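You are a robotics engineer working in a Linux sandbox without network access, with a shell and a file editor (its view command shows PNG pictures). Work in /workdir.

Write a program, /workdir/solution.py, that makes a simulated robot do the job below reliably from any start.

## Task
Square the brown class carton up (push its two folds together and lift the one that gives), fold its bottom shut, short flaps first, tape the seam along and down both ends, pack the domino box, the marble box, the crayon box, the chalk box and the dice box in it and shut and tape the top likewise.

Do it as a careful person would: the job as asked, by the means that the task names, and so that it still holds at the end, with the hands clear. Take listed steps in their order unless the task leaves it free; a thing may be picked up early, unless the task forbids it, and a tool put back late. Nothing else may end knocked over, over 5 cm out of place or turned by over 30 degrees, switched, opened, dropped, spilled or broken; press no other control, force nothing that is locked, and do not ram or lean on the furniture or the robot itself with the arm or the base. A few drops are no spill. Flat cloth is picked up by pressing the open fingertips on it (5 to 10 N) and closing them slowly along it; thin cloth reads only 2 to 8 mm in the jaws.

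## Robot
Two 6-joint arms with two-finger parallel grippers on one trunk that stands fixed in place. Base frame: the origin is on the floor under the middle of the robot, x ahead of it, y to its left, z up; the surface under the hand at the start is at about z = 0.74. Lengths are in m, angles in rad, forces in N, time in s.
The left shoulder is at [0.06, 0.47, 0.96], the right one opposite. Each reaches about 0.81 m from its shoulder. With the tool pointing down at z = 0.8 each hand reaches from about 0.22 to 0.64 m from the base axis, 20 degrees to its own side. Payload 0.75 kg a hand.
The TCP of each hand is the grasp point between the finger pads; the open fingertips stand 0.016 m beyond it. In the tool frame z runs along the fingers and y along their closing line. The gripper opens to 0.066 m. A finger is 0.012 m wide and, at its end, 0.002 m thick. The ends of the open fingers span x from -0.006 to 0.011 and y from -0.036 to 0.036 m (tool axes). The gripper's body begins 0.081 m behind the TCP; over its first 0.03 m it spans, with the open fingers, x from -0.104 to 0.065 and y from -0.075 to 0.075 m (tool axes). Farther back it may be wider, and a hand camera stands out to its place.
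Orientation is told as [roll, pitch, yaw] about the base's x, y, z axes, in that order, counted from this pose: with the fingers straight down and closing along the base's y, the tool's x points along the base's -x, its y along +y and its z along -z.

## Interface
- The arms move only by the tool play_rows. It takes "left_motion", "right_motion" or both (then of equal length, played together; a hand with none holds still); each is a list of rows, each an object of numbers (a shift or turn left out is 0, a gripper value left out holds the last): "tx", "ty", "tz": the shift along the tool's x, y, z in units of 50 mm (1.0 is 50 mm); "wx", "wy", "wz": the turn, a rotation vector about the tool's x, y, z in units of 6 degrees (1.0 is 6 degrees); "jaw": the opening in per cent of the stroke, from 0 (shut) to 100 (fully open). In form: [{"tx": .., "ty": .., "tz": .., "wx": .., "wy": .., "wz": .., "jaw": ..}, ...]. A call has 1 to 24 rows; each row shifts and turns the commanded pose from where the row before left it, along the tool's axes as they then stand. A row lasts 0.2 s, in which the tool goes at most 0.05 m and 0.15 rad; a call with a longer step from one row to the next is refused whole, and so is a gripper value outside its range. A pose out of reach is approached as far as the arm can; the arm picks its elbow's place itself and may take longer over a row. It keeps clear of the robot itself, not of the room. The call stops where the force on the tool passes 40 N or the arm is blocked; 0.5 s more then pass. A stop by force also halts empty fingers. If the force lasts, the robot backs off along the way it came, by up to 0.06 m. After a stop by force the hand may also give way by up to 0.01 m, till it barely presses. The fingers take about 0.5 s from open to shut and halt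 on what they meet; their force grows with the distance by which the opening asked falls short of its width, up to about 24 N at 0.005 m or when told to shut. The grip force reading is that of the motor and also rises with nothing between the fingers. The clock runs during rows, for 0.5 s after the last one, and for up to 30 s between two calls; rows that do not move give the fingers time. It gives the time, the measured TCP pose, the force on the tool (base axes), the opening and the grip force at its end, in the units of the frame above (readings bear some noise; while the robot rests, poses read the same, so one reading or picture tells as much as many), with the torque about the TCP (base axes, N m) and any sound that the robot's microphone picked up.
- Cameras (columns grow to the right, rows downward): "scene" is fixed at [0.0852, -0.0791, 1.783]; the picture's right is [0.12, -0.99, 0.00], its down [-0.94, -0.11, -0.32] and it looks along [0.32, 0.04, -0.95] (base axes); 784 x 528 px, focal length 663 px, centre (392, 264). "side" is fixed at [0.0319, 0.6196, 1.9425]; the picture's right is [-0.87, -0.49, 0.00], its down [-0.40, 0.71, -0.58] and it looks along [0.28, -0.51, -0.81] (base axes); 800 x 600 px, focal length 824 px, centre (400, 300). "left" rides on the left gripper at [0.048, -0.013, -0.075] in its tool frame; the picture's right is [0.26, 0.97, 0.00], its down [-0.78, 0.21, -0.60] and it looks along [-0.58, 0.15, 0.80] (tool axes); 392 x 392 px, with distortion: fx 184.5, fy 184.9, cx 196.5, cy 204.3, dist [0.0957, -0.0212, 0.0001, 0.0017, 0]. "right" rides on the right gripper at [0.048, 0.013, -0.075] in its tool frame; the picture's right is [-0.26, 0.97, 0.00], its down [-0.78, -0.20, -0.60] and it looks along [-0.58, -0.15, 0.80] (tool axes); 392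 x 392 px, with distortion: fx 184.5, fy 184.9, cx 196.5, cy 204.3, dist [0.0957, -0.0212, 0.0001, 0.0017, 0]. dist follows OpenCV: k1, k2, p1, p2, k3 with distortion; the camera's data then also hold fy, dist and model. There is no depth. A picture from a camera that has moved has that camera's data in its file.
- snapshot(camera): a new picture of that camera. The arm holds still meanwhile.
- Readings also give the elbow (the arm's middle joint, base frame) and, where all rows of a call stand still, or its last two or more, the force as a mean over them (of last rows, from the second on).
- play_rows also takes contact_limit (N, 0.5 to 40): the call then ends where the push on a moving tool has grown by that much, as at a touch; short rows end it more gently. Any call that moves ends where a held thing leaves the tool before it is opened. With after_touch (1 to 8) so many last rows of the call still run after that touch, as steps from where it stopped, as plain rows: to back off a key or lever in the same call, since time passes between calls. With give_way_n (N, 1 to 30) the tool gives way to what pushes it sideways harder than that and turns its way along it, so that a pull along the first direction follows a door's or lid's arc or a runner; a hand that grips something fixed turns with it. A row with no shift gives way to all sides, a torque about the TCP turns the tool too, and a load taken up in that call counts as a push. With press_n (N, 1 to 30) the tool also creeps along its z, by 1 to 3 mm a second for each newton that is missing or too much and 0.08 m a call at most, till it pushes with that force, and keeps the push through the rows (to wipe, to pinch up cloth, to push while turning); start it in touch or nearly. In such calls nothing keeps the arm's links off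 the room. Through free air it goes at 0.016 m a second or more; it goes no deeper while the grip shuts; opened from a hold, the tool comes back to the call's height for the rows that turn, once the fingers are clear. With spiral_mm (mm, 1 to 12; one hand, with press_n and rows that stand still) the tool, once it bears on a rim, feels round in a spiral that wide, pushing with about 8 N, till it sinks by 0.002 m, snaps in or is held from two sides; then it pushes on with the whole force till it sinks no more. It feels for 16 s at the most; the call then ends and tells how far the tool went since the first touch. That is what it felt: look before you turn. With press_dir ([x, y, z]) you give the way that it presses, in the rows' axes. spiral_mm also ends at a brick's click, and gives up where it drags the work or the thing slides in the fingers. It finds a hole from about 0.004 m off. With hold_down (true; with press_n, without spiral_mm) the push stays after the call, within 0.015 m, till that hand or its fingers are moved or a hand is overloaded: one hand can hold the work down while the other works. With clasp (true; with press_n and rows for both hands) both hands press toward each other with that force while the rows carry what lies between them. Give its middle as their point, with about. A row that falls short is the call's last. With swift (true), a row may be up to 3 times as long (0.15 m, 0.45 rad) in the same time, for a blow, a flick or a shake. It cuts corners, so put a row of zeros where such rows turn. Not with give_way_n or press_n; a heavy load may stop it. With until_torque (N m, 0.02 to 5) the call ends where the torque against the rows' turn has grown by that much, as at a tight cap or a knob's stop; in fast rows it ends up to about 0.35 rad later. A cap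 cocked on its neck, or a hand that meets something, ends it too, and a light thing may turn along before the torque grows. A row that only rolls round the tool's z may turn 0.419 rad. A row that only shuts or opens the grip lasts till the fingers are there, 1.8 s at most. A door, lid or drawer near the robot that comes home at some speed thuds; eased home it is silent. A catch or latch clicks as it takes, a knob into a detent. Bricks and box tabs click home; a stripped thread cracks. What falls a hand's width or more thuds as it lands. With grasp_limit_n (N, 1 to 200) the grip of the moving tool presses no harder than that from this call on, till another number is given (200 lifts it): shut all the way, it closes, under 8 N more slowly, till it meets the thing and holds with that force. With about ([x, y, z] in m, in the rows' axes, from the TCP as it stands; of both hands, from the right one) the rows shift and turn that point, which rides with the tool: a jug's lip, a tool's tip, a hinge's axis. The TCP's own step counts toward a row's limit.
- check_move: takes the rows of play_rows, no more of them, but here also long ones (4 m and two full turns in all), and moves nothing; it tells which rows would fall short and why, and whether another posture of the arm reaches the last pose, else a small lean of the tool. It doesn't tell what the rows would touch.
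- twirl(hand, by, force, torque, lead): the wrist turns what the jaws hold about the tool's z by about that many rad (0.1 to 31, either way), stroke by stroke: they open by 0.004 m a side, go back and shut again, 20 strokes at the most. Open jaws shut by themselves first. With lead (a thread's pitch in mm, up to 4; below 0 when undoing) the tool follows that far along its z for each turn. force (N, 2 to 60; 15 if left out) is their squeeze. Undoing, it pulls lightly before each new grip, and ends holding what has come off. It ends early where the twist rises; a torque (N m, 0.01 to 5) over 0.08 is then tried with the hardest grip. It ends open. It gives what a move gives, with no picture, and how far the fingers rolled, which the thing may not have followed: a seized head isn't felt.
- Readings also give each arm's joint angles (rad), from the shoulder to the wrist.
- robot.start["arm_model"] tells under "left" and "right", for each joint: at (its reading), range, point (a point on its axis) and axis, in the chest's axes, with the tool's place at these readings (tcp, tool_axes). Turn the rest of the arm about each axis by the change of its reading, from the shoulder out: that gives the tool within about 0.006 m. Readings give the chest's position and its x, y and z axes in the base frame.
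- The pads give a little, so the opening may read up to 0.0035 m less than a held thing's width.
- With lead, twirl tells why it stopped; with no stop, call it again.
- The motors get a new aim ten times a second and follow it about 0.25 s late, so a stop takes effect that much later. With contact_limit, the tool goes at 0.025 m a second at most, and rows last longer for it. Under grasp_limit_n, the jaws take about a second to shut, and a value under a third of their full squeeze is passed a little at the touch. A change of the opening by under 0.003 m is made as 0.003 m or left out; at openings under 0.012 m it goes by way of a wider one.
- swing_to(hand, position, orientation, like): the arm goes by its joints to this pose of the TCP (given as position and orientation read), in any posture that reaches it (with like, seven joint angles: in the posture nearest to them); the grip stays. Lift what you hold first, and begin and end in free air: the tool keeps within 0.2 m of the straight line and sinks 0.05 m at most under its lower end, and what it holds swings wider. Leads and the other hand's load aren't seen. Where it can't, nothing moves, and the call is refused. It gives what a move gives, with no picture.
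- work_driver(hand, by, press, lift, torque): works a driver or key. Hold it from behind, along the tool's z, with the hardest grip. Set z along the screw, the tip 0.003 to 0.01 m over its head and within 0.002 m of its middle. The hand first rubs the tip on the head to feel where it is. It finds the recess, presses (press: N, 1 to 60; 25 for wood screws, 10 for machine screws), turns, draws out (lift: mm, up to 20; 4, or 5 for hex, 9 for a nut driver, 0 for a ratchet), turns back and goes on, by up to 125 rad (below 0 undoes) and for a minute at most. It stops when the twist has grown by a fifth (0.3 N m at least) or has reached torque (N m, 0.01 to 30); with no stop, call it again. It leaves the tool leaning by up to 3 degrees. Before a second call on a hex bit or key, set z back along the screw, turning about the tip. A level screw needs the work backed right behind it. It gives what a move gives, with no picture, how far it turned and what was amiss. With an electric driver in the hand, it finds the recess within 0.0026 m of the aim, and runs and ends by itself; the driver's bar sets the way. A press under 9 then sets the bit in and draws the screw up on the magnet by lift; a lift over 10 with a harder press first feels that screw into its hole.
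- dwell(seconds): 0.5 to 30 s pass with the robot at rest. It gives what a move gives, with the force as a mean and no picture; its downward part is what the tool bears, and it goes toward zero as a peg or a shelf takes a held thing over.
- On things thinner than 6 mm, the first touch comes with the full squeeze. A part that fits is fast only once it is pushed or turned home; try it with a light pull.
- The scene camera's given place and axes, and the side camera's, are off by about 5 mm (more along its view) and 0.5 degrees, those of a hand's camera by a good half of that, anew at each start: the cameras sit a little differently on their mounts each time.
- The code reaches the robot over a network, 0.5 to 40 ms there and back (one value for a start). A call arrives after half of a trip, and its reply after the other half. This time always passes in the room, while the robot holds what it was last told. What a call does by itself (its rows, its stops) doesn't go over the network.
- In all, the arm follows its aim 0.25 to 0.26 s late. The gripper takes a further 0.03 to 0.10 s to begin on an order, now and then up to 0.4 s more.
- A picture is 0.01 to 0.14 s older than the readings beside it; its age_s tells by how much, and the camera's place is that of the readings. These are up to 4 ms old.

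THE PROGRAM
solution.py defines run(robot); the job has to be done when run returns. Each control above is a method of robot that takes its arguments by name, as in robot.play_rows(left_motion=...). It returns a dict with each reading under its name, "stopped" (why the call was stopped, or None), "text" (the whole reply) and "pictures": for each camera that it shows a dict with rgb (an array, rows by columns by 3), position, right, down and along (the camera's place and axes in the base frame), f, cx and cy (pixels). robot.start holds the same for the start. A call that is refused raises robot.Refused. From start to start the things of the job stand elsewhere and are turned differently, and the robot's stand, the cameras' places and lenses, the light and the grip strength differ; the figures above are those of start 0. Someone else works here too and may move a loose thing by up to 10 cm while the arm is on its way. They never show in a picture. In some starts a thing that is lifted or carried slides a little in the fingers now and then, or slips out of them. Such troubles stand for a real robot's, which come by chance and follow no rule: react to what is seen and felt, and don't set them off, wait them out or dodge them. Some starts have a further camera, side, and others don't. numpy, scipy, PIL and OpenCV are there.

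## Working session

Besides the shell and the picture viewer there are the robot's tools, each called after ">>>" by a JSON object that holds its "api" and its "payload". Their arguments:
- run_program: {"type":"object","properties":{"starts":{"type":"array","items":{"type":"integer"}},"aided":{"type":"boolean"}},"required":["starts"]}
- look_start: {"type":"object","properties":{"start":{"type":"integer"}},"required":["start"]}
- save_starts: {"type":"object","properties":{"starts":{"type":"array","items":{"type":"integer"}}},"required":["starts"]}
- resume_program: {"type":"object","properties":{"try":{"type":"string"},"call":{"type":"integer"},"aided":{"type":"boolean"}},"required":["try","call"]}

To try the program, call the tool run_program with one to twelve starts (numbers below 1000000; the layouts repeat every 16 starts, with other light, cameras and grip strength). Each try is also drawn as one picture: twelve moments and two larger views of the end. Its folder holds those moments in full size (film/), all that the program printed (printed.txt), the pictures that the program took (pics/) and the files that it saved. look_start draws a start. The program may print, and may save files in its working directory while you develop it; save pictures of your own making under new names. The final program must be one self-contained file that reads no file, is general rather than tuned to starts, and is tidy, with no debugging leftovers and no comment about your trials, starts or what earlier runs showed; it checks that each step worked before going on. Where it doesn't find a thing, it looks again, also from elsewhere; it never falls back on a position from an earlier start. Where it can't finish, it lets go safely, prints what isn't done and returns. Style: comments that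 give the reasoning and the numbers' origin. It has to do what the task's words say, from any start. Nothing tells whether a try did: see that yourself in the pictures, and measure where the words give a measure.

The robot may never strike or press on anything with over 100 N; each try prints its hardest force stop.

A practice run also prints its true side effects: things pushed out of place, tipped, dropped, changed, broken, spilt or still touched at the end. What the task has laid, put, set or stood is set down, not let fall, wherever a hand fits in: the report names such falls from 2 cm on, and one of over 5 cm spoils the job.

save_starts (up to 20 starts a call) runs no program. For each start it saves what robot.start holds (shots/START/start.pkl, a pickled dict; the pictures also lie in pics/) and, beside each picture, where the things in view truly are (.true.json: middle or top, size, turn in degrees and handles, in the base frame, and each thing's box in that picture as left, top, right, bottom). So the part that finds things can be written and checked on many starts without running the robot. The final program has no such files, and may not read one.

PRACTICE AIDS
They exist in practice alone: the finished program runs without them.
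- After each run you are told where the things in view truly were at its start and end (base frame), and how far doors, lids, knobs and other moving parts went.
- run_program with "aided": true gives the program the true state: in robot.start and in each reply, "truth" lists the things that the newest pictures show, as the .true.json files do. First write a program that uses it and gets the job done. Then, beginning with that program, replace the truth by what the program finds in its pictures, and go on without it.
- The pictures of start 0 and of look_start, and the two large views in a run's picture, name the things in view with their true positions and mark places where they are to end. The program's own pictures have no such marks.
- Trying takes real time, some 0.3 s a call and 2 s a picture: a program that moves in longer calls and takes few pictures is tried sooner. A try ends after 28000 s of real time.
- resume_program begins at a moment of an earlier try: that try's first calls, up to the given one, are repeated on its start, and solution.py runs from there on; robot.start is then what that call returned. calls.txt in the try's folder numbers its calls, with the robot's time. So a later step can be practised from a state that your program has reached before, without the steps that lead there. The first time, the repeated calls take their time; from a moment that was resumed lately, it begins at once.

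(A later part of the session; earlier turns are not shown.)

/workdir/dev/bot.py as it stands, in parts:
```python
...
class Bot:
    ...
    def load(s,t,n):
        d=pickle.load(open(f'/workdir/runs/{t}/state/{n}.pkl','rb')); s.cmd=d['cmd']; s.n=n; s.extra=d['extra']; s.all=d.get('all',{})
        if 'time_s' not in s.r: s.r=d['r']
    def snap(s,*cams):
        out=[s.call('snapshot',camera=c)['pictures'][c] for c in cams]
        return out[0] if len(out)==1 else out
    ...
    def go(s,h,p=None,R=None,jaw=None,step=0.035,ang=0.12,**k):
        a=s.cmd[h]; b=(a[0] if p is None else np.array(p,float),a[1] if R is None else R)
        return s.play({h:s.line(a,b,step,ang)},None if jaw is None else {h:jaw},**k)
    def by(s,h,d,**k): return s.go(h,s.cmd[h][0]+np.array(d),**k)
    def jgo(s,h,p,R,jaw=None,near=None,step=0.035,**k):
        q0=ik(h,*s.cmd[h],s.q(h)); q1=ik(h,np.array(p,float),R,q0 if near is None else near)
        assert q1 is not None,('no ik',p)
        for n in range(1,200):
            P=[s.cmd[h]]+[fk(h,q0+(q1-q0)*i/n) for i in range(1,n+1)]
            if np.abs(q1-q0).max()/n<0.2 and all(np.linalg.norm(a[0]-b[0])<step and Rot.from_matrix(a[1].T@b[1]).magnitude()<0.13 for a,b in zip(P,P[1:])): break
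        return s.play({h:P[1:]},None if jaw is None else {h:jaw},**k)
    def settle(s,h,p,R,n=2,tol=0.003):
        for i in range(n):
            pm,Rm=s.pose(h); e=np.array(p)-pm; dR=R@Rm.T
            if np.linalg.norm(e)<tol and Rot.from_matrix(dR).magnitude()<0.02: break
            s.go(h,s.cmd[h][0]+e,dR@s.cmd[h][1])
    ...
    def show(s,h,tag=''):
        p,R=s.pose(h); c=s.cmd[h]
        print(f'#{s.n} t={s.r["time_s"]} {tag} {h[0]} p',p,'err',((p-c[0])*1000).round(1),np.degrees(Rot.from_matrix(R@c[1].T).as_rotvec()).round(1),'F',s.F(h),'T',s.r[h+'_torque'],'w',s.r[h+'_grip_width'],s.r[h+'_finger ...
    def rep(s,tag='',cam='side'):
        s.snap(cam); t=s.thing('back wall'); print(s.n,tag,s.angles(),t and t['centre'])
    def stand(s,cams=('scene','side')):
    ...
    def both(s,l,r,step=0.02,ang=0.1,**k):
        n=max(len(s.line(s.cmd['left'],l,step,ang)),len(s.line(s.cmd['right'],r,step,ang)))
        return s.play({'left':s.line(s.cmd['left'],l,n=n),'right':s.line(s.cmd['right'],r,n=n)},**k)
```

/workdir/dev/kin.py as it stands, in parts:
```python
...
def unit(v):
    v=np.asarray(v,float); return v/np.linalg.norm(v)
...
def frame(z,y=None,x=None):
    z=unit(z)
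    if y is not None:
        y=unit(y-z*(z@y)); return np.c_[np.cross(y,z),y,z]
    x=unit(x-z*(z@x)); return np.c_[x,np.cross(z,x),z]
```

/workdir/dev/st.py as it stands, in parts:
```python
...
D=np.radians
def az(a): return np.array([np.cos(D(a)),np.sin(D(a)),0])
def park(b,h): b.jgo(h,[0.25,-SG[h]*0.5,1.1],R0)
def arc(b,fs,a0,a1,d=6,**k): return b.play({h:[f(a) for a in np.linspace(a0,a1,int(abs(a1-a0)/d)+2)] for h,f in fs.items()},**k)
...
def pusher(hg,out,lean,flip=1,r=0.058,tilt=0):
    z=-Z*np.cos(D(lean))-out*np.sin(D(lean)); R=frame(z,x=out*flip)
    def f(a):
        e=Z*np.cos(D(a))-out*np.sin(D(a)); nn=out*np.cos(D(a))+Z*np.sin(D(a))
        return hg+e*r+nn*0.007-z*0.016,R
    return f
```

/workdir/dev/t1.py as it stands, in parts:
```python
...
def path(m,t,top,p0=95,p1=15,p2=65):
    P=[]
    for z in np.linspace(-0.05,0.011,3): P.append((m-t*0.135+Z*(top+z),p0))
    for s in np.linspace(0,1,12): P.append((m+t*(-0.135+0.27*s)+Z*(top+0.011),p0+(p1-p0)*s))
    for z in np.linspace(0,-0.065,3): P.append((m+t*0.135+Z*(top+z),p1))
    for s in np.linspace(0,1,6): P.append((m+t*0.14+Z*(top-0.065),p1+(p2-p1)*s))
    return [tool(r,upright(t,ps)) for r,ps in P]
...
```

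```bash
cd /workdir; ls; ls dev; ls runs | tail -5; cat dev/bot.py; cat dev/st.py; cat dev/gun.py; cat solution.py
```

```text
dev
pics
runs
shots
solution.py
start0
v
__pycache__
bot.py
cam.py
dry.py
gun.py
kin.py
mont.py
st.py
t1.py
vs.py
027_start0
028_start0
029_start0
030_start0
031_start0
import numpy as np, json, pickle, cv2, os
from kin import *
np.set_printoptions(precision=3,suppress=True,linewidth=170)
H=('left','right')
class Bot:
    def __init__(s,robot):
        s.robot=robot; s.r=robot.start; s.n=0; s.cmd={}; s.truth=robot.start.get('truth'); s.all={}
        for h in H: s.cmd[h]=s.pose(h)
    def pose(s,h): return np.array(s.r[h+'_position']), Rot.from_euler('xyz',s.r[h+'_orientation']).as_matrix()@R0
    def p(s,h): return np.array(s.r[h+'_position'])
    def q(s,h): return np.array(s.r[h+'_joint angles'])[[0,1,3,4,5,6]]
    def F(s,h): return np.array(s.r.get(h+'_mean force',s.r[h+'_contact_force']))
    def call(s,name,**k):
        r=getattr(s.robot,name)(**k); s.n+=1
        if 'truth' in r: s.truth=r['truth']; s.all.update({t['name']:t for t in s.truth})
        if 'time_s' in r: s.r=r
        for l in r['text'].split('\n'):
            if not l.startswith(('left_','right_','chest','time_s','taken','left joints allow','right joints allow','stops so far')): print('   !!',s.n,l[:260])
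        s.save()
        return r
    def save(s):
        os.makedirs('state',exist_ok=True)
        pickle.dump(dict(cmd=s.cmd,n=s.n,r={k:v for k,v in s.r.items() if k!='pictures'},extra=getattr(s,'extra',None),all=s.all),open(f'state/{s.n}.pkl','wb'))
    def load(s,t,n):
        d=pickle.load(open(f'/workdir/runs/{t}/state/{n}.pkl','rb')); s.cmd=d['cmd']; s.n=n; s.extra=d['extra']; s.all=d.get('all',{})
        if 'time_s' not in s.r: s.r=d['r']
    def snap(s,*cams):
        out=[s.call('snapshot',camera=c)['pictures'][c] for c in cams]
        return out[0] if len(out)==1 else out
    def thing(s,name):
        for t in s.truth or []:
            if t['name'].replace('brown class ','').replace('carton ','')==name: return t
    def angles(s):
        return ' '.join('%s=%g'%(''.join(w[0] for w in t['name'].split()[3:]),t['now']) for t in sorted(s.truth or [],key=lambda t:t['name']) if 'now' in t)
    def play(s,paths,jaw=None,**k):
        "paths: {hand:[(p,R),...]} one pose a row"
        n=max(len(v) for v in paths.values()); r=None
        paths={h:P+[P[-1]]*(n-len(P)) for h,P in paths.items()}; new={h:[] for h in paths}; last=dict(s.cmd)
        for i in range(n):
            k_=max(len(s.line(last[h],P[i],0.048,0.14)) for h,P in paths.items())
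            for h,P in paths.items(): new[h]+=s.line(last[h],P[i],n=k_); last[h]=P[i]
        paths=new; n=max(len(v) for v in paths.values())
        for h,P in paths.items():
            q=s.q(h)
            for i,(p,R) in enumerate(P):
                S=ik_all(h,p,R)
                assert S,('out of reach',h,i,p)
                q1=min(S,key=lambda x:np.abs(wrap(x-q)).sum()); q1=q+wrap(q1-q)
                assert margin(q1)>0,('limit',h,i,q1)
                q=q1
        for i0 in range(0,n,24):
            a={}; old=dict(s.cmd)
            for h,P in paths.items():
                P=P+[P[-1]]*(n-len(P)); rows=[]; p,R=s.cmd[h]
                for p1,R1 in P[i0:i0+24]:
                    t=R.T@(p1-p)/0.05; w=Rot.from_matrix(R.T@R1).as_rotvec()/np.radians(6)
                    rows.append(dict(zip(('tx','ty','tz','wx','wy','wz'),map(float,np.r_[t,w])))); p,R=p1,R1
                if jaw and h in jaw: rows[0]['jaw']=jaw[h]
                a[h+'_motion']=rows; s.cmd[h]=(p,R)
            r=s.call('play_rows',**a,**k)
            for h in paths:
                if h+' hand out of reach' in r['text']: s.cmd[h]=s.pose(h); s.save()
            if r['stopped']:
                for h in (H if 'force on the tool' in r['stopped'] else paths): s.cmd[h]=s.pose(h)
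                s.save()
                break
        return r
    def line(s,a,b,step=0.035,ang=0.12,n=None):
        w=Rot.from_matrix(a[1].T@b[1]).as_rotvec()
        n=n or int(max(1,np.ceil(np.linalg.norm(b[0]-a[0])/step),np.ceil(np.linalg.norm(w)/ang)))
        return [(a[0]+(b[0]-a[0])*i/n,a[1]@Rot.from_rotvec(w*i/n).as_matrix()) for i in range(1,n+1)]
    def go(s,h,p=None,R=None,jaw=None,step=0.035,ang=0.12,**k):
        a=s.cmd[h]; b=(a[0] if p is None else np.array(p,float),a[1] if R is None else R)
        return s.play({h:s.line(a,b,step,ang)},None if jaw is None else {h:jaw},**k)
    def by(s,h,d,**k): return s.go(h,s.cmd[h][0]+np.array(d),**k)
    def jgo(s,h,p,R,jaw=None,near=None,step=0.035,**k):
        q0=ik(h,*s.cmd[h],s.q(h)); q1=ik(h,np.array(p,float),R,q0 if near is None else near)
        assert q1 is not None,('no ik',p)
        for n in range(1,200):
            P=[s.cmd[h]]+[fk(h,q0+(q1-q0)*i/n) for i in range(1,n+1)]
            if np.abs(q1-q0).max()/n<0.2 and all(np.linalg.norm(a[0]-b[0])<step and Rot.from_matrix(a[1].T@b[1]).magnitude()<0.13 for a,b in zip(P,P[1:])): break
        return s.play({h:P[1:]},None if jaw is None else {h:jaw},**k)
    def settle(s,h,p,R,n=2,tol=0.003):
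        for i in range(n):
            pm,Rm=s.pose(h); e=np.array(p)-pm; dR=R@Rm.T
            if np.linalg.norm(e)<tol and Rot.from_matrix(dR).magnitude()<0.02: break
            s.go(h,s.cmd[h][0]+e,dR@s.cmd[h][1])
    def sync(s,h): s.cmd[h]=s.pose(h)
    def jaw(s,h,v,**k): return s.play({h:[s.cmd[h]]},{h:v},**k)
    def show(s,h,tag=''):
        p,R=s.pose(h); c=s.cmd[h]
        print(f'#{s.n} t={s.r["time_s"]} {tag} {h[0]} p',p,'err',((p-c[0])*1000).round(1),np.degrees(Rot.from_matrix(R@c[1].T).as_rotvec()).round(1),'F',s.F(h),'T',s.r[h+'_torque'],'w',s.r[h+'_grip_width'],s.r[h+'_finger_force'])
    def rep(s,tag='',cam='side'):
        s.snap(cam); t=s.thing('back wall'); print(s.n,tag,s.angles(),t and t['centre'])
    def stand(s,cams=('scene','side')):
        "standing carton from truth: middle, u (left->right wall), d (front->back), theta"
        T={}
        if os.environ.get('DRY'):
            u=Rz(np.radians(-35))@X; return np.array([0.39,-0.15,0]),u,np.cross(Z,u),np.pi/2
        for c in cams:
            s.snap(c); T.update({t['name'].replace('brown class carton ',''):t for t in s.truth})
        W={}
        for w in ('front','back','left','right'):
            for e in ('bottom','top'):
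                t=T.get(f'{w} {e} flap')
                if t: W[w]=np.array(t['pivot'])*[1,1,0]
        if 'left' in W and 'right' in W: m=(W['left']+W['right'])/2
        else: m=(W['front']+W['back'])/2
        u=W['right']-m if 'right' in W else m-W['left']; d=W['back']-m if 'back' in W else m-W['front']
        s.truth=list(T.values())
        print(s.n,'m',m[:2],'L,W',round(2*np.linalg.norm(u),4),round(2*np.linalg.norm(d),4),'yaw',np.degrees(np.arctan2(u[1],u[0])).round(1),s.angles())
        return m,unit(u),unit(d),np.arccos(unit(u)@unit(d))
    def both(s,l,r,step=0.02,ang=0.1,**k):
        n=max(len(s.line(s.cmd['left'],l,step,ang)),len(s.line(s.cmd['right'],r,step,ang)))
        return s.play({'left':s.line(s.cmd['left'],l,n=n),'right':s.line(s.cmd['right'],r,n=n)},**k)
from bot import *
from gun import *
D=np.radians
def az(a): return np.array([np.cos(D(a)),np.sin(D(a)),0])
def park(b,h): b.jgo(h,[0.25,-SG[h]*0.5,1.1],R0)
def arc(b,fs,a0,a1,d=6,**k): return b.play({h:[f(a) for a in np.linspace(a0,a1,int(abs(a1-a0)/d)+2)] for h,f in fs.items()},**k)
def prefold(b,hg,out,side,a1=52,h='right'):
    def fp(a,r=0.066):
        e=Z*np.cos(D(a))-out*np.sin(D(a)); return hg+side*0.018+e*r,frame(-e,x=side)
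    b.jgo(h,*fp(0,0.13),jaw=100); b.go(h,*fp(0)); b.jaw(h,0); arc(b,{h:fp},0,a1); b.rep('held'); b.show(h)
    b.jaw(h,70); b.go(h,*fp(a1-18,0.12)); b.rep('free')
def pusher(hg,out,lean,flip=1,r=0.058,tilt=0):
    z=-Z*np.cos(D(lean))-out*np.sin(D(lean)); R=frame(z,x=out*flip)
    def f(a):
        e=Z*np.cos(D(a))-out*np.sin(D(a)); nn=out*np.cos(D(a))+Z*np.sin(D(a))
        return hg+e*r+nn*0.007-z*0.016,R
    return f
from kin import *
LEAN=np.radians(46)
RT=frame(-Z*np.cos(LEAN)+X*np.sin(LEAN),x=X)   # tool in gun frame (u,v,n)
PT=np.array([0.038-0.235,0.034,-0.010])           # TCP from the roller's middle
def tool(roller,G): return roller+G@PT, G@RT
def upright(t,psi):
    psi=np.radians(psi); u=-np.cos(psi)*t-np.sin(psi)*Z; n=np.cross(Z,t); return np.c_[u,np.cross(n,u),n]
def pick(b,h='right'):
    b.snap('right'); g=b.thing('blue tape gun')
    hp=np.array(g['handles'][0]); a=np.radians(g['yaw']); G=Rz(a); ro=hp+G@np.array([0.235,-0.034,0])
    p,R=tool(ro,G)
    b.jgo(h,p+Z*0.12,R,jaw=70); b.go(h,p+Z*0.04); b.settle(h,p+Z*0.04,R); b.by(h,-Z*0.041,step=0.015); b.jaw(h,0); b.show(h)
    b.by(h,Z*0.2,step=0.02)
    return ro,G
import sys; sys.path.insert(0,'/workdir/dev')
from st import *
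def run(robot):
    b=Bot(robot); b.load('030_start0',187)
    m=np.array([0.383,-0.131,0]); u=az(-36); d=np.cross(Z,u)
    f={'left':pusher(m-0.1215*u+Z*0.923,np.cross(Z,d),40),'right':pusher(m+0.1215*u+Z*0.923,np.cross(d,Z),5,-1)}
    def sh(t): b.rep(t); b.show('left'); b.show('right')
    for T in (1,2,4):
        b.both(f['left'](135),f['right'](135)); sh('in')
        for i in range(T): b.call('dwell',seconds=30)
        b.rep('held'); arc(b,f,135,55); b.rep('back'); b.call('dwell',seconds=10); b.rep(); arc(b,f,55,135)
```

```bash
cd /workdir; cat dev/kin.py; cat dev/mont.py; cat dev/cam.py; cat dev/dry.py; cat dev/t1.py
```

```text
import numpy as np
from scipy.spatial.transform import Rotation as Rot
R0=np.diag([-1.,1,-1])
X,Y,Z=np.eye(3)
SH={'left':np.array([0.06,0.47,0.96]),'right':np.array([0.06,-0.47,0.96])}
SG={'left':-1.,'right':1.}
LO=np.array([-3.054,-1.815,0.035,-3.054,-1.8326,-3.054]); HI=np.array([3.054,1.2217,3.1067,3.054,2.199,3.054])
UP=np.hypot(0.06,0.3); OFF=np.arctan2(0.06,0.3); FORE=0.3; HAND=0.2
def unit(v):
    v=np.asarray(v,float); return v/np.linalg.norm(v)
def rot(axis,a): return Rot.from_rotvec(unit(axis)*a).as_matrix()
def Rx(a): c,s=np.cos(a),np.sin(a); return np.array([[1,0,0],[0,c,-s],[0,s,c]])
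def Ry(a): c,s=np.cos(a),np.sin(a); return np.array([[c,0,s],[0,1,0],[-s,0,c]])
def Rz(a): c,s=np.cos(a),np.sin(a); return np.array([[c,-s,0],[s,c,0],[0,0,1]])
T0=np.array([[0,0,1.],[0,1,0],[-1,0,0]])
def fk(h,q,full=False):
    s=SG[h]; A=Rz(s*q[0])@Ry(q[1]); e=SH[h]+A@np.array([0.06,0,0.3])
    B=A@Ry(q[2]-np.pi/2); w=e+B[:,0]*FORE
    C=B@Rx(s*q[3]); D=C@Ry(q[4]); R=D@Rx(s*q[5])@T0
    p=w+R[:,2]*HAND
    if full: return p,R,e,w,[(SH[h],s*Z),(SH[h],A[:,1]),(e,A[:,1]),(w,s*B[:,0]),(w,C[:,1]),(w,s*R[:,2])]
    return p,R
def jac(h,q):
    p,R,e,w,ax=fk(h,q,True)
    return np.array([np.r_[np.cross(a,p-o),a] for o,a in ax]).T
def wrap(a): return (a+np.pi)%(2*np.pi)-np.pi
def ik_all(h,p,R):
    s=SG[h]; d=p-R[:,2]*HAND-SH[h]; r=np.hypot(d[0],d[1]); L=np.linalg.norm(d)
    if L>UP+FORE-1e-4 or L<0.05: return []
    yaw=np.arctan2(d[1],d[0]); a=np.arccos((UP**2+L*L-FORE**2)/(2*UP*L)); g=np.arccos((UP**2+FORE**2-L*L)/(2*UP*FORE))
    q1=np.arctan2(r,d[2])-a-OFF; q2=np.pi-g+OFF
    B=Rz(yaw)@Ry(q1+q2-np.pi/2); M=B.T@R@T0.T
    out=[]
    for k in (1,-1):
        b=k*np.arccos(np.clip(M[0,0],-1,1))
        if abs(b)<1e-6: f=0; t=np.arctan2(M[2,1],M[1,1])
        else: f=np.arctan2(k*M[1,0],-k*M[2,0]); t=np.arctan2(k*M[0,1],k*M[0,2])
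        out.append(np.array([s*yaw,q1,q2,s*f,b,s*t]))
    return out
def margin(q): return min((q-LO).min(),(HI-q).min())
def ik(h,p,R,near=None):
    S=[q for q in ik_all(h,p,R) if margin(q)>0]
    if not S: return None
    if near is None: return min(S,key=lambda q:abs(q[3]))
    return min(S,key=lambda q:np.abs(q-near).sum())
def frame(z,y=None,x=None):
    z=unit(z)
    if y is not None:
        y=unit(y-z*(z@y)); return np.c_[np.cross(y,z),y,z]
    x=unit(x-z*(z@x)); return np.c_[x,np.cross(z,x),z]
import sys,glob,cv2,numpy as np,os
# usage: mont.py run cols scale [filter...]  ; crop by env CROP=x0,y0,x1,y1
run=sorted(glob.glob('/workdir/runs/'+sys.argv[1]+'*'))[-1]; cols=int(sys.argv[2]); sc=float(sys.argv[3]); flt=sys.argv[4:]
fs=[f for f in sorted(glob.glob(run+'/pics/*.png'),key=lambda f:int(os.path.basename(f).split('_')[0])) if not os.path.basename(f).startswith('000') and (not flt or any(x in os.path.basename(f) for x in flt))]
if os.environ.get('SL'): fs=eval('fs['+os.environ['SL']+']')
ims=[]
for f in fs:
    im=cv2.imread(f)
    if os.environ.get('CROP') and im.shape[0]>400:
        x0,y0,x1,y1=map(int,os.environ['CROP'].split(',')); im=im[y0:y1,x0:x1]
    im=cv2.resize(im,None,fx=sc,fy=sc,interpolation=cv2.INTER_CUBIC if sc>1 else cv2.INTER_AREA)
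    g=float(os.environ.get('GAM',0.8)); im=(255*(im/255.)**g).astype(np.uint8)
    cv2.putText(im,os.path.basename(f)[:-4],(3,14),0,0.5,(0,255,255),1); ims.append(im)
h=max(i.shape[0] for i in ims); w=max(i.shape[1] for i in ims)
out=np.zeros((h*((len(ims)+cols-1)//cols),w*cols,3),np.uint8)
for k,i in enumerate(ims): out[k//cols*h:k//cols*h+i.shape[0],k%cols*w:k%cols*w+i.shape[1]]=i
cv2.imwrite('/workdir/v/m.png',out); print(run,len(ims),out.shape)
import numpy as np, cv2, json
class Cam:
    def __init__(s,d):
        s.p=np.array(d['position'],float); A=np.array([d['right'],d['down'],d['along']],float); u,_,v=np.linalg.svd(A); s.R=u@v
        s.K=np.array([[d['f'],0,d['cx']],[0,d.get('fy',d['f']),d['cy']],[0,0,1.]]); s.D=np.array(d.get('dist',[0]*5),float); s.rgb=d.get('rgb')
    def px(s,P):
        P=np.asarray(P,float); c=(P.reshape(-1,3)-s.p)@s.R.T
        return cv2.projectPoints(c,np.zeros(3),np.zeros(3),s.K,s.D)[0].reshape(P.shape[:-1]+(2,))
    def ray(s,uv):
        uv=np.asarray(uv,float); n=cv2.undistortPoints(uv.reshape(-1,1,2),s.K,s.D).reshape(-1,2)
        return (np.c_[n,np.ones(len(n))]@s.R).reshape(uv.shape[:-1]+(3,))
    def at(s,uv,z):
        d=s.ray(uv); return s.p+d*((z-s.p[2])/d[...,2])[...,None]
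def load(f):
    d=json.load(open(f[:-4]+'.json')); d['rgb']=cv2.imread(f)[:,:,::-1]; return Cam(d)
# dry run of solution.py with perfect tracking: catches reach and limit errors
import sys,os,pickle,runpy,tempfile; sys.path.insert(0,'/workdir/dev')
from kin import *
import json,glob
class Fake:
    class Refused(Exception): pass
    def __init__(s,run=None,n=None,start=0):
        s.start=pickle.load(open(f'/workdir/shots/{start}/start.pkl','rb')); s.r=dict(s.start); s.truth={}
        fs=glob.glob(f'/workdir/shots/{start}/pics/*.true.json')
        for f in fs: s.truth.update({t['name']:t for t in json.load(open(f))['things']})
        s.truth.setdefault('blue tape gun',{'name': 'blue tape gun', 'centre': [0.452, -0.559, 0.769], 'yaw': 10.0, 'tilt': 0, 'handles': [[0.363, -0.592, 0.769]]})
        s.cmd={h:(np.array(s.r[h+'_position']),Rot.from_euler('xyz',s.r[h+'_orientation']).as_matrix()@R0) for h in SH}
        if run:
            d=pickle.load(open(f'/workdir/runs/{run}/state/{n}.pkl','rb')); s.r.update(d['r']); s.cmd=dict(d['cmd']); s.start=dict(s.r); s.truth.update(d.get('all',{}))
        s.start['truth']=list(s.truth.values())
    def out(s): return dict(s.r,text='',stopped=None,truth=list(s.truth.values()),pictures={k:s.r.get('pictures',{}).get(k) for k in ('scene','side','left','right')})
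    def play_rows(s,**k):
        for h in SH:
            for r in k.get(h+'_motion') or []:
                p,R=s.cmd[h]; p=p+R@np.array([r.get(x,0) for x in ('tx','ty','tz')])*0.05; R=R@Rot.from_rotvec(np.radians(6)*np.array([r.get(x,0) for x in ('wx','wy','wz')])).as_matrix(); s.cmd[h]=p,R
                q0=np.array(s.r[h+'_joint angles'])[[0,1,3,4,5,6]]; q=min(ik_all(h,p,R),key=lambda x:np.abs(wrap(x-q0)).sum()); q=q0+wrap(q-q0)
                if np.abs(q-q0).max()>0.5: print('JUMP',h,q0,q)
                s.r[h+'_joint angles']=list(np.insert(q,2,0)); s.r[h+'_position']=list(p); s.r[h+'_orientation']=list(Rot.from_matrix(R@R0).as_euler('xyz'))
        return s.out()
    def __getattr__(s,n): return lambda **k:s.out()
if __name__=='__main__':
    import re,io,contextlib
    src=open('/workdir/solution.py').read(); m=re.search(r"b\.load\('(\w+)',(\d+)\)",src)
    os.environ['DRY']='1'; os.chdir(tempfile.mkdtemp()); buf=io.StringIO()
    with contextlib.redirect_stdout(buf): runpy.run_path('/workdir/solution.py')['run'](Fake(*(m.groups() if m else ())))
    print([l for l in buf.getvalue().split('\n') if 'JUMP' in l][:5],'dry ok')
from gun import *
np.set_printoptions(precision=2,suppress=True,linewidth=170)
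def path(m,t,top,p0=95,p1=15,p2=65):
    P=[]
    for z in np.linspace(-0.05,0.011,3): P.append((m-t*0.135+Z*(top+z),p0))
    for s in np.linspace(0,1,12): P.append((m+t*(-0.135+0.27*s)+Z*(top+0.011),p0+(p1-p0)*s))
    for z in np.linspace(0,-0.065,3): P.append((m+t*0.135+Z*(top+z),p1))
    for s in np.linspace(0,1,6): P.append((m+t*0.14+Z*(top-0.065),p1+(p2-p1)*s))
    return [tool(r,upright(t,ps)) for r,ps in P]
def score(h,P):
    best=[]
    for k in (0,1):
        S=[ik_all(h,*x) for x in P]
        if not all(S): return None
        Q=np.array([s[k] for s in S]); Qu=np.unwrap(Q,axis=0)
        best.append((min(margin(q) for q in Qu),np.abs(Q[:,4]).min(),Qu))
    return best
if __name__=='__main__':
  for az in (90,110,130,150,165,180,195,210,230,250,270):
    t=np.array([np.cos(np.radians(az)),np.sin(np.radians(az)),0])
    for m in ((0.40,-0.15),(0.42,-0.25)):
        o=[]
        for top in (0.93,0.85):
            s=score('right',path(np.array([*m,0]),t,top))
            o.append('unreach' if s is None else ' '.join('m%.2f s%.2f'%x[:2] for x in s))
        print(az,m,o)
```

View /workdir/start0/pics/000_scene.png

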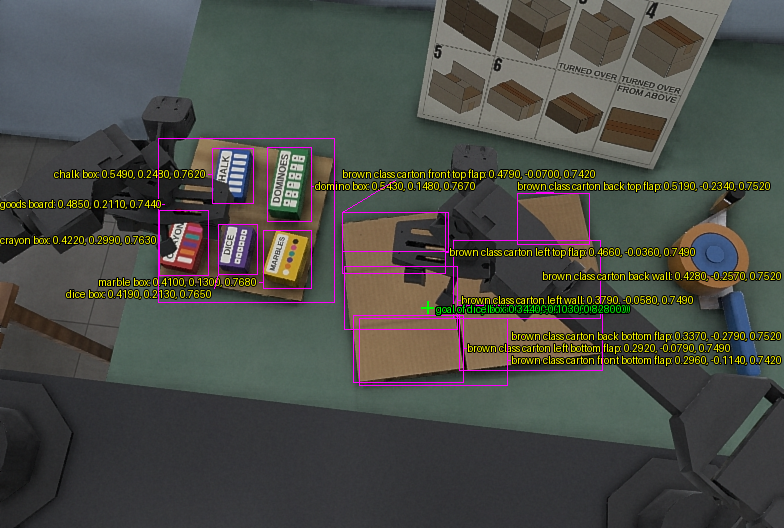

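```bash
cd /workdir; tail -12 runs/031_start0/printed.txt | cut -c1-220; tail -8 runs/031_start0/calls.txt | cut -c1-160
cat > solution.py <<'E'
import sys; sys.path.insert(0,'/workdir/dev')
from st import *
def run(robot):
    b=Bot(robot); b.load('031_start0',217)
    b.both((b.cmd['left'][0]+Z*0.09,b.cmd['left'][1]),(b.cmd['right'][0]+Z*0.09,b.cmd['right'][1]))
    park(b,'left'); park(b,'right')
    m,u,d,th=b.stand()
    if os.environ.get('DRY'): m=np.array([0.382,-0.13,0])
    n=np.cross(Z,u)
    f={'left':pusher(m+0.087*d-0.06*u+Z*0.927,n,10,1,0.062),'right':pusher(m-0.087*d+0.06*u+Z*0.927,-n,10,1,0.062)}
    def sh(t): b.rep(t); b.show('left'); b.show('right')
    for h in H:
        p,R=f[h](-15); b.jgo(h,p+Z*0.08,R,jaw=30); b.go(h,p); b.settle(h,p,R)
    a0=-15
    for a in (10,20,30,45,65,90):
        arc(b,f,a0,a); sh(a); a0=a
    b.snap('scene')
E
python dev/dry.py
```

```text
198 in bbf=-1.2 bw=92.3 fbf=-1.1 lbf=120.4 ltf=0 lw=87.7 rbf=128.6 rtf=-0 rw=87.7 [0.434, -0.061, 0.876]
#198 t=292.0  l p [ 0.32  -0.08   0.915] err [ 6.2  1.  15.7] [-0.9 -1.4  0.3] F [ 1.38 -1.64  3.37] T [0.04, 0.0, 0.02] w 0.0325 0.1
#198 t=292.0  r p [ 0.447 -0.173  0.905] err [1.4 3.1 2.2] [ 0.3 -0.2 -0.8] F [-0.14  0.37  4.29] T [-0.09, 0.1, -0.02] w 0.0329 0.0
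201 held bbf=-1.1 bw=92.3 fbf=-1 lbf=125.7 ltf=0 lw=87.7 rbf=130.2 rtf=-0 rw=87.7 [0.434, -0.061, 0.876]
203 back bbf=-1.1 bw=92.2 fbf=-1 lbf=76.2 ltf=0 lw=87.8 rbf=78.9 rtf=-0 rw=87.8 [0.434, -0.062, 0.876]
205  bbf=-1.1 bw=92.2 fbf=-1 lbf=76.2 ltf=0 lw=87.8 rbf=78.9 rtf=-0 rw=87.8 [0.434, -0.062, 0.876]
208 in bbf=-1.1 bw=92.3 fbf=-1 lbf=120.2 ltf=0 lw=87.7 rbf=129.2 rtf=-0 rw=87.7 [0.434, -0.061, 0.876]
#208 t=371.5  l p [ 0.32  -0.08   0.915] err [ 6.6  0.8 15.6] [-0.9 -1.4  0.3] F [ 1.22 -1.46  3.06] T [0.09, -0.03, 0.01] w 0.0325 0.0
#208 t=371.5  r p [ 0.446 -0.171  0.903] err [0.4 5.1 0.2] [ 0.4  0.  -0.6] F [-0.27  1.24  2.87] T [-0.06, 0.09, -0.03] w 0.0329 0.0
213 held bbf=-1 bw=92.3 fbf=-0.9 lbf=125.7 ltf=0 lw=87.7 rbf=131.6 rtf=-0 rw=87.7 [0.434, -0.061, 0.876]
215 back bbf=-1 bw=92.2 fbf=-0.9 lbf=76.2 ltf=0 lw=87.8 rbf=79.8 rtf=-0 rw=87.8 [0.435, -0.062, 0.876]
217  bbf=-1 bw=92.2 fbf=-0.9 lbf=76.2 ltf=0 lw=87.8 rbf=79.8 rtf=-0 rw=87.8 [0.435, -0.062, 0.876]
211 463.1 s dwell
212 493.6 s dwell
213 493.6 s snapshot
214 497.1 s play_rows
215 497.2 s snapshot
216 507.7 s dwell
217 507.7 s snapshot
218 511.3 s play_rowsTraceback (most recent call last):
  File "/workdir/dev/dry.py", line 30, in <module>
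    with contextlib.redirect_stdout(buf): runpy.run_path('/workdir/solution.py')['run'](Fake(*(m.groups() if m else ())))
                                          ~~~~~~~~~~~~~~~~~~~~~~~~~~~~~~~~~~~~~~~~~~~~~^^^^^^^^^^^^^^^^^^^^^^^^^^^^^^^^^^
  File "/workdir/solution.py", line 13, in run
    p,R=f[h](-15); b.jgo(h,p+Z*0.08,R,jaw=30); b.go(h,p); b.settle(h,p,R)
                   ~~~~~^^^^^^^^^^^^^^^^^^^^^
  File "/workdir/dev/bot.py", line 78, in jgo
    assert q1 is not None,('no ik',p)
           ^^^^^^^^^^^^^^
AssertionError: ('no ik', array([ 0.397, -0.003,  1.081]))
```

```bash
cd /workdir; cat >> dev/st.py <<'E'
def push2(hg,out,R,r=0.062,off=0.007):
    def f(a):
        e=Z*np.cos(D(a))-out*np.sin(D(a)); nn=out*np.cos(D(a))+Z*np.sin(D(a))
        return hg+e*r+nn*off-R[:,2]*0.016,R
    return f
def lean(a,l): return -Z*np.cos(D(l))-a*np.sin(D(l))
E
cat > solution.py <<'E'
import sys; sys.path.insert(0,'/workdir/dev')
from st import *
def run(robot):
    b=Bot(robot); b.load('031_start0',217)
    b.both((b.cmd['left'][0]+Z*0.09,b.cmd['left'][1]),(b.cmd['right'][0]+Z*0.09,b.cmd['right'][1]))
    park(b,'left'); park(b,'right')
    m,u,d,th=b.stand()
    if os.environ.get('DRY'): m=np.array([0.382,-0.13,0])
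    n=np.cross(Z,u)
    f={'left':push2(m+0.087*d-0.05*u+Z*0.927,n,frame(lean(unit(-u+0.4*n),32),x=-u)),'right':push2(m-0.087*d+0.05*u+Z*0.927,-n,frame(lean(-n,15),x=-n))}
    def sh(t): b.rep(t); b.show('left'); b.show('right')
    for h in H:
        p,R=f[h](-15); b.jgo(h,p+Z*0.06,R,jaw=0); b.go(h,p); b.settle(h,p,R)
    a0=-15
    for a in (10,20,30,45,65,90):
        arc(b,f,a0,a); sh(a); a0=a
    b.snap('scene')
E
python dev/dry.py
```

```text
[] dry ok
```

>>> {"api": "resume_program", "payload": {"try": "031_start0", "call": 217, "aided": true}}

```text
start 0: the program ran to its end; ended at 539 s after 25 calls; force stops 1, the hardest at 44 N; side effects: class carton back bottom is still touched; class carton front bottom is still touched; picture: runs/032_start0/film.png
truly, at the start (base frame, m): brown class carton middle [0.387, -0.092, 0.742], turned -76.0 degrees; domino box middle [0.543, 0.148, 0.767], turned 0.0 degrees; brown class carton inside top [0.344, -0.103, 0.828], turned -76.0 degrees; marble box middle [0.41, 0.13, 0.768], turned -7.0 degrees; crayon box middle [0.422, 0.299, 0.763], turned -5.0 degrees; chalk box middle [0.549, 0.248, 0.762], turned 2.0 degrees; dice box middle [0.419, 0.213, 0.765], turned -1.0 degrees; brown class carton left bottom flap middle [0.292, -0.079, 0.749], turned to 0.0 degrees (shut 90.0, open 0.0); brown class carton front bottom flap middle [0.296, -0.114, 0.742], turned to 0.0 degrees (shut 90.0, open 0.0); brown class carton left wall middle [0.379, -0.058, 0.749], turned to 2.0 degrees (shut 90.0, open 0.0); goods board middle [0.485, 0.211, 0.744], turned -93.0 degrees; brown class carton back bottom flap middle [0.337, -0.279, 0.752], turned to 0.0 degrees (shut 90.0, open 0.0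); brown class carton back wall middle [0.428, -0.257, 0.752], turned to 178.0 degrees (shut 90.0, open 0.0); brown class carton left top flap middle [0.466, -0.036, 0.749], turned to 0.0 degrees (shut 90.0, open 0.0); brown class carton front top flap middle [0.479, -0.07, 0.742], turned to 0.0 degrees (shut 90.0, open 0.0); brown class carton back top flap middle [0.519, -0.234, 0.752], turned to 0.0 degrees (shut 90.0, open 0.0)
truly, at the end (base frame, m): brown class carton middle [0.414, -0.216, 0.876], turned -11.0 degrees; domino box middle [0.543, 0.148, 0.767], turned 0.0 degrees; brown class carton inside top [0.431, -0.131, 0.92], turned -11.0 degrees; marble box middle [0.4, 0.163, 0.768], turned -19.0 degrees; crayon box middle [0.422, 0.299, 0.763], turned -5.0 degrees; chalk box middle [0.549, 0.248, 0.762], turned 2.0 degrees; dice box middle [0.42, 0.216, 0.765], turned -5.0 degrees; brown class carton front bottom flap middle [0.416, -0.207, 0.969], turned to 11.9 degrees (shut 90.0, open 0.0); brown class carton back bottom flap middle [0.446, -0.052, 0.968], turned to 9.2 degrees (shut 90.0, open 0.0); brown class carton left bottom flap middle [0.353, -0.115, 0.932], turned to 77.4 degrees (shut 90.0, open 0.0); brown class carton right bottom flap middle [0.509, -0.146, 0.93], turned to 79.7 degrees (shut 90.0, open 0.0); brown class carton back wall middle [0.447, -0.046, 0.875], turned to 89.8 degrees (shut 90.0, open 0.0); brown class carton right wall middle [0.55, -0.155, 0.876], turned to 90.2 degrees (shut 90.0, open 0.0); brown class carton left wall middle [0.311, -0.107, 0.876], turned to 90.2 degrees (shut 90.0, open 0.0); brown class carton front top flap middle [0.414, -0.218, 0.783], turned to -1.1 degrees (shut 90.0, open 0.0);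 brown class carton back top flap middle [0.445, -0.056, 0.782], turned to 12.2 degrees (shut 90.0, open 0.0)
truly, parts that move: brown class carton left bottom flap turns from 90 (shut) to 0 (open) degrees: 0 at the start, 0 to 126 on the way, 77.4 at the end; brown class carton front bottom flap turns from 90 (shut) to 0 (open) degrees: 0 at the start, -1.1 to 12.2 on the way, 11.9 at the end; brown class carton left wall turns from 90 (shut) to 0 (open) degrees: 2 at the start, 2 to 90.2 on the way, 90.2 at the end; brown class carton back bottom flap turns from 90 (shut) to 0 (open) degrees: 0 at the start, -1.3 to 11.6 on the way, 9.2 at the end; brown class carton back wall turns from 90 (shut) to 0 (open) degrees: 178 at the start, 89.8 to 178 on the way, 89.8 at the end; brown class carton left top flap turns from 90 (shut) to 0 (open) degrees: 0 at the start, 0 to 0 on the way, 0 at the end; brown class carton front top flap turns from 90 (shut) to 0 (open) degrees: 0 at the start, -3.7 to 0.7 on the way, -1.1 at the end; brown class carton back top flap turns from 90 (shut) to 0 (open) degrees: 0 at the start, 0 to 12.2 on the way, 12.2 at the end
223 m [ 0.382 -0.131] L,W 0.2437 0.1752 yaw -35.6 fbf=-0.9 ftf=0.7 lbf=76.2 rbf=79.8 rw=87.8
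231 10 bbf=4.9 btf=1 bw=91.5 fbf=3.7 ftf=0.5 lbf=76.2 lw=88.5 rbf=79.7 rw=88.5 [0.43, -0.058, 0.877]
#231 t=531.7  l p [ 0.392 -0.021  1.01 ] err [4.  8.5 6.8] [-0.2 -0.4  0.5] F [-2.7  5.4 -2.3] T [-0.07, -0.06, -0.05] w 0.0 18.7
#231 t=531.7  r p [ 0.369 -0.232  1.   ] err [-0.2 -3.1 -5.2] [-0.4  0.5 -0.9] F [-1.8 -3.9 -1.3] T [0.05, -0.05, 0.02] w 0.0 18.8
233 20 bbf=7.7 btf=0.9 bw=91 fbf=6 ftf=0.5 lbf=76.3 lw=89 rbf=79.7 rw=89 [0.431, -0.054, 0.876]
#233 t=532.8  l p [ 0.389 -0.027  1.01 ] err [ 7.1 11.2  8.4] [-0.2 -0.6  0.9] F [-1.5  5.3 -0.9] T [-0.04, -0.05, -0.02] w 0.0 18.7
#233 t=532.8  r p [ 0.376 -0.226  0.998] err [ 1.2 -6.1 -4.9] [-0.7  0.6 -1.2] F [-3.1 -4.4 -1.5] T [0.07, -0.05, 0.01] w 0.0 18.9
235 30 bbf=11.6 btf=0.5 bw=90.4 fbf=8.8 ftf=0.5 lbf=76.4 lw=89.6 rbf=79.7 rw=89.6 [0.432, -0.051, 0.876]
#235 t=534.0  l p [ 0.389 -0.033  1.008] err [12.7 13.7 10.7] [-0.3 -0.8  1.4] F [-2.   8.8  1.8] T [0.01, -0.01, -0.04] w 0.0 18.9
#235 t=534.0  r p [ 0.382 -0.22   0.994] err [ 1.3 -8.6 -5.4] [-0.9  0.8 -1.3] F [-2.7 -6.9  0.3] T [-0.02, 0.07, 0.01] w 0.0 18.7
237 45 bbf=11.4 btf=3.3 bw=90.2 fbf=10.4 ftf=-1.5 lbf=76.6 lw=89.8 rbf=79.7 rw=89.8 [0.437, -0.048, 0.876]
#237 t=535.4  l p [ 0.396 -0.032  1.005] err [28.4 26.1 16. ] [ 0.2 -1.5  2.8] F [-1.  14.8  6.6] T [0.19, 0.07, -0.01] w 0.0 18.7
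#237 t=535.4  r p [ 0.396 -0.218  0.991] err [  6.6 -17.6  -0. ] [-1.3  0.3 -2.1] F [ -7.7 -14.5   9.4] T [0.13, 0.05, 0.1] w 0.0 18.9
239 65 bbf=10.6 btf=8 bw=89.9 fbf=12.2 ftf=-3.7 lbf=77 lw=90.1 rbf=79.7 rw=90.1 [0.441, -0.044, 0.876]
#239 t=536.9  l p [ 0.411 -0.03   0.994] err [51.5 39.4 21. ] [ 0.4 -2.1  5.1] F [-2.6 24.3 11.6] T [0.24, 0.06, 0.1] w 0.0 19.0
#239 t=536.9  r p [ 0.412 -0.217  0.981] err [ 14.5 -28.4   5.6] [-1.3 -0.5 -3.3] F [-10.3 -23.   16. ] T [0.37, 0.12, 0.11] w 0.0 18.7
   !! 240 stopped in row 6 (left hand): the force on the tool passed its limit at 44 N (the readings are from after the stop); the commanded pose is now the measured one
241 90 bbf=9.3 btf=12.2 bw=89.9 fbf=11.9 ftf=-1.1 lbf=77.4 lw=90.1 rbf=79.7 rw=90.1 [0.447, -0.046, 0.875]
#241 t=538.8  l p [ 0.418 -0.033  0.991] err [0. 0. 0.] [0. 0. 0.] F [0.2 0.2 3.8] T [-0.09, -0.02, 0.14] w 0.0 19.4
#241 t=538.8  r p [ 0.43  -0.222  0.974] err [0. 0. 0.] [0. 0. 0.] F [-0.3 -2.2  2.8] T [0.21, -0.04, 0.01] w 0.0 18.6
```

```bash
cd /workdir; cat > solution.py <<'E'
import sys; sys.path.insert(0,'/workdir/dev')
from st import *
def run(robot):
    b=Bot(robot); b.load('032_start0',223)
    m=np.array([0.382,-0.131,0]); u=az(-35.6); d=az(-35.6+87.8); n=np.cross(Z,u)
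    def sh(t): b.rep(t); b.show('left'); b.show('right')
    R=frame(-Z-u*np.tan(D(22))+n*np.tan(D(15)),x=-n); yF=R[:,1]*np.sign(R[:,1]@-u)
    def span(z): return m-0.052*u-0.003*n+Z*z-yF*0.035-R[:,2]*0.016
    h='right'
    b.jgo(h,span(1.05),R,jaw=100); b.go(h,span(0.965)); b.settle(h,span(0.965),R); sh('above')
    for i in range(4): b.by(h,-Z*0.012); b.rep(i); 
    sh('span'); b.snap('scene','right')
    f={'left':push2(m+0.087*d-0.06*u+Z*0.927,n,frame(lean(unit(-u+0.4*n),32),x=-u))}
    h='left'; p,Rl=f[h](-15); b.jgo(h,p+Z*0.06,Rl,jaw=0); b.go(h,p); b.settle(h,p,Rl)
    a0=-15
    for a in (15,30,50,70):
        arc(b,f,a0,a); sh(a); a0=a
    b.snap('scene')
E
python dev/dry.py
```

```text
[] dry ok
```

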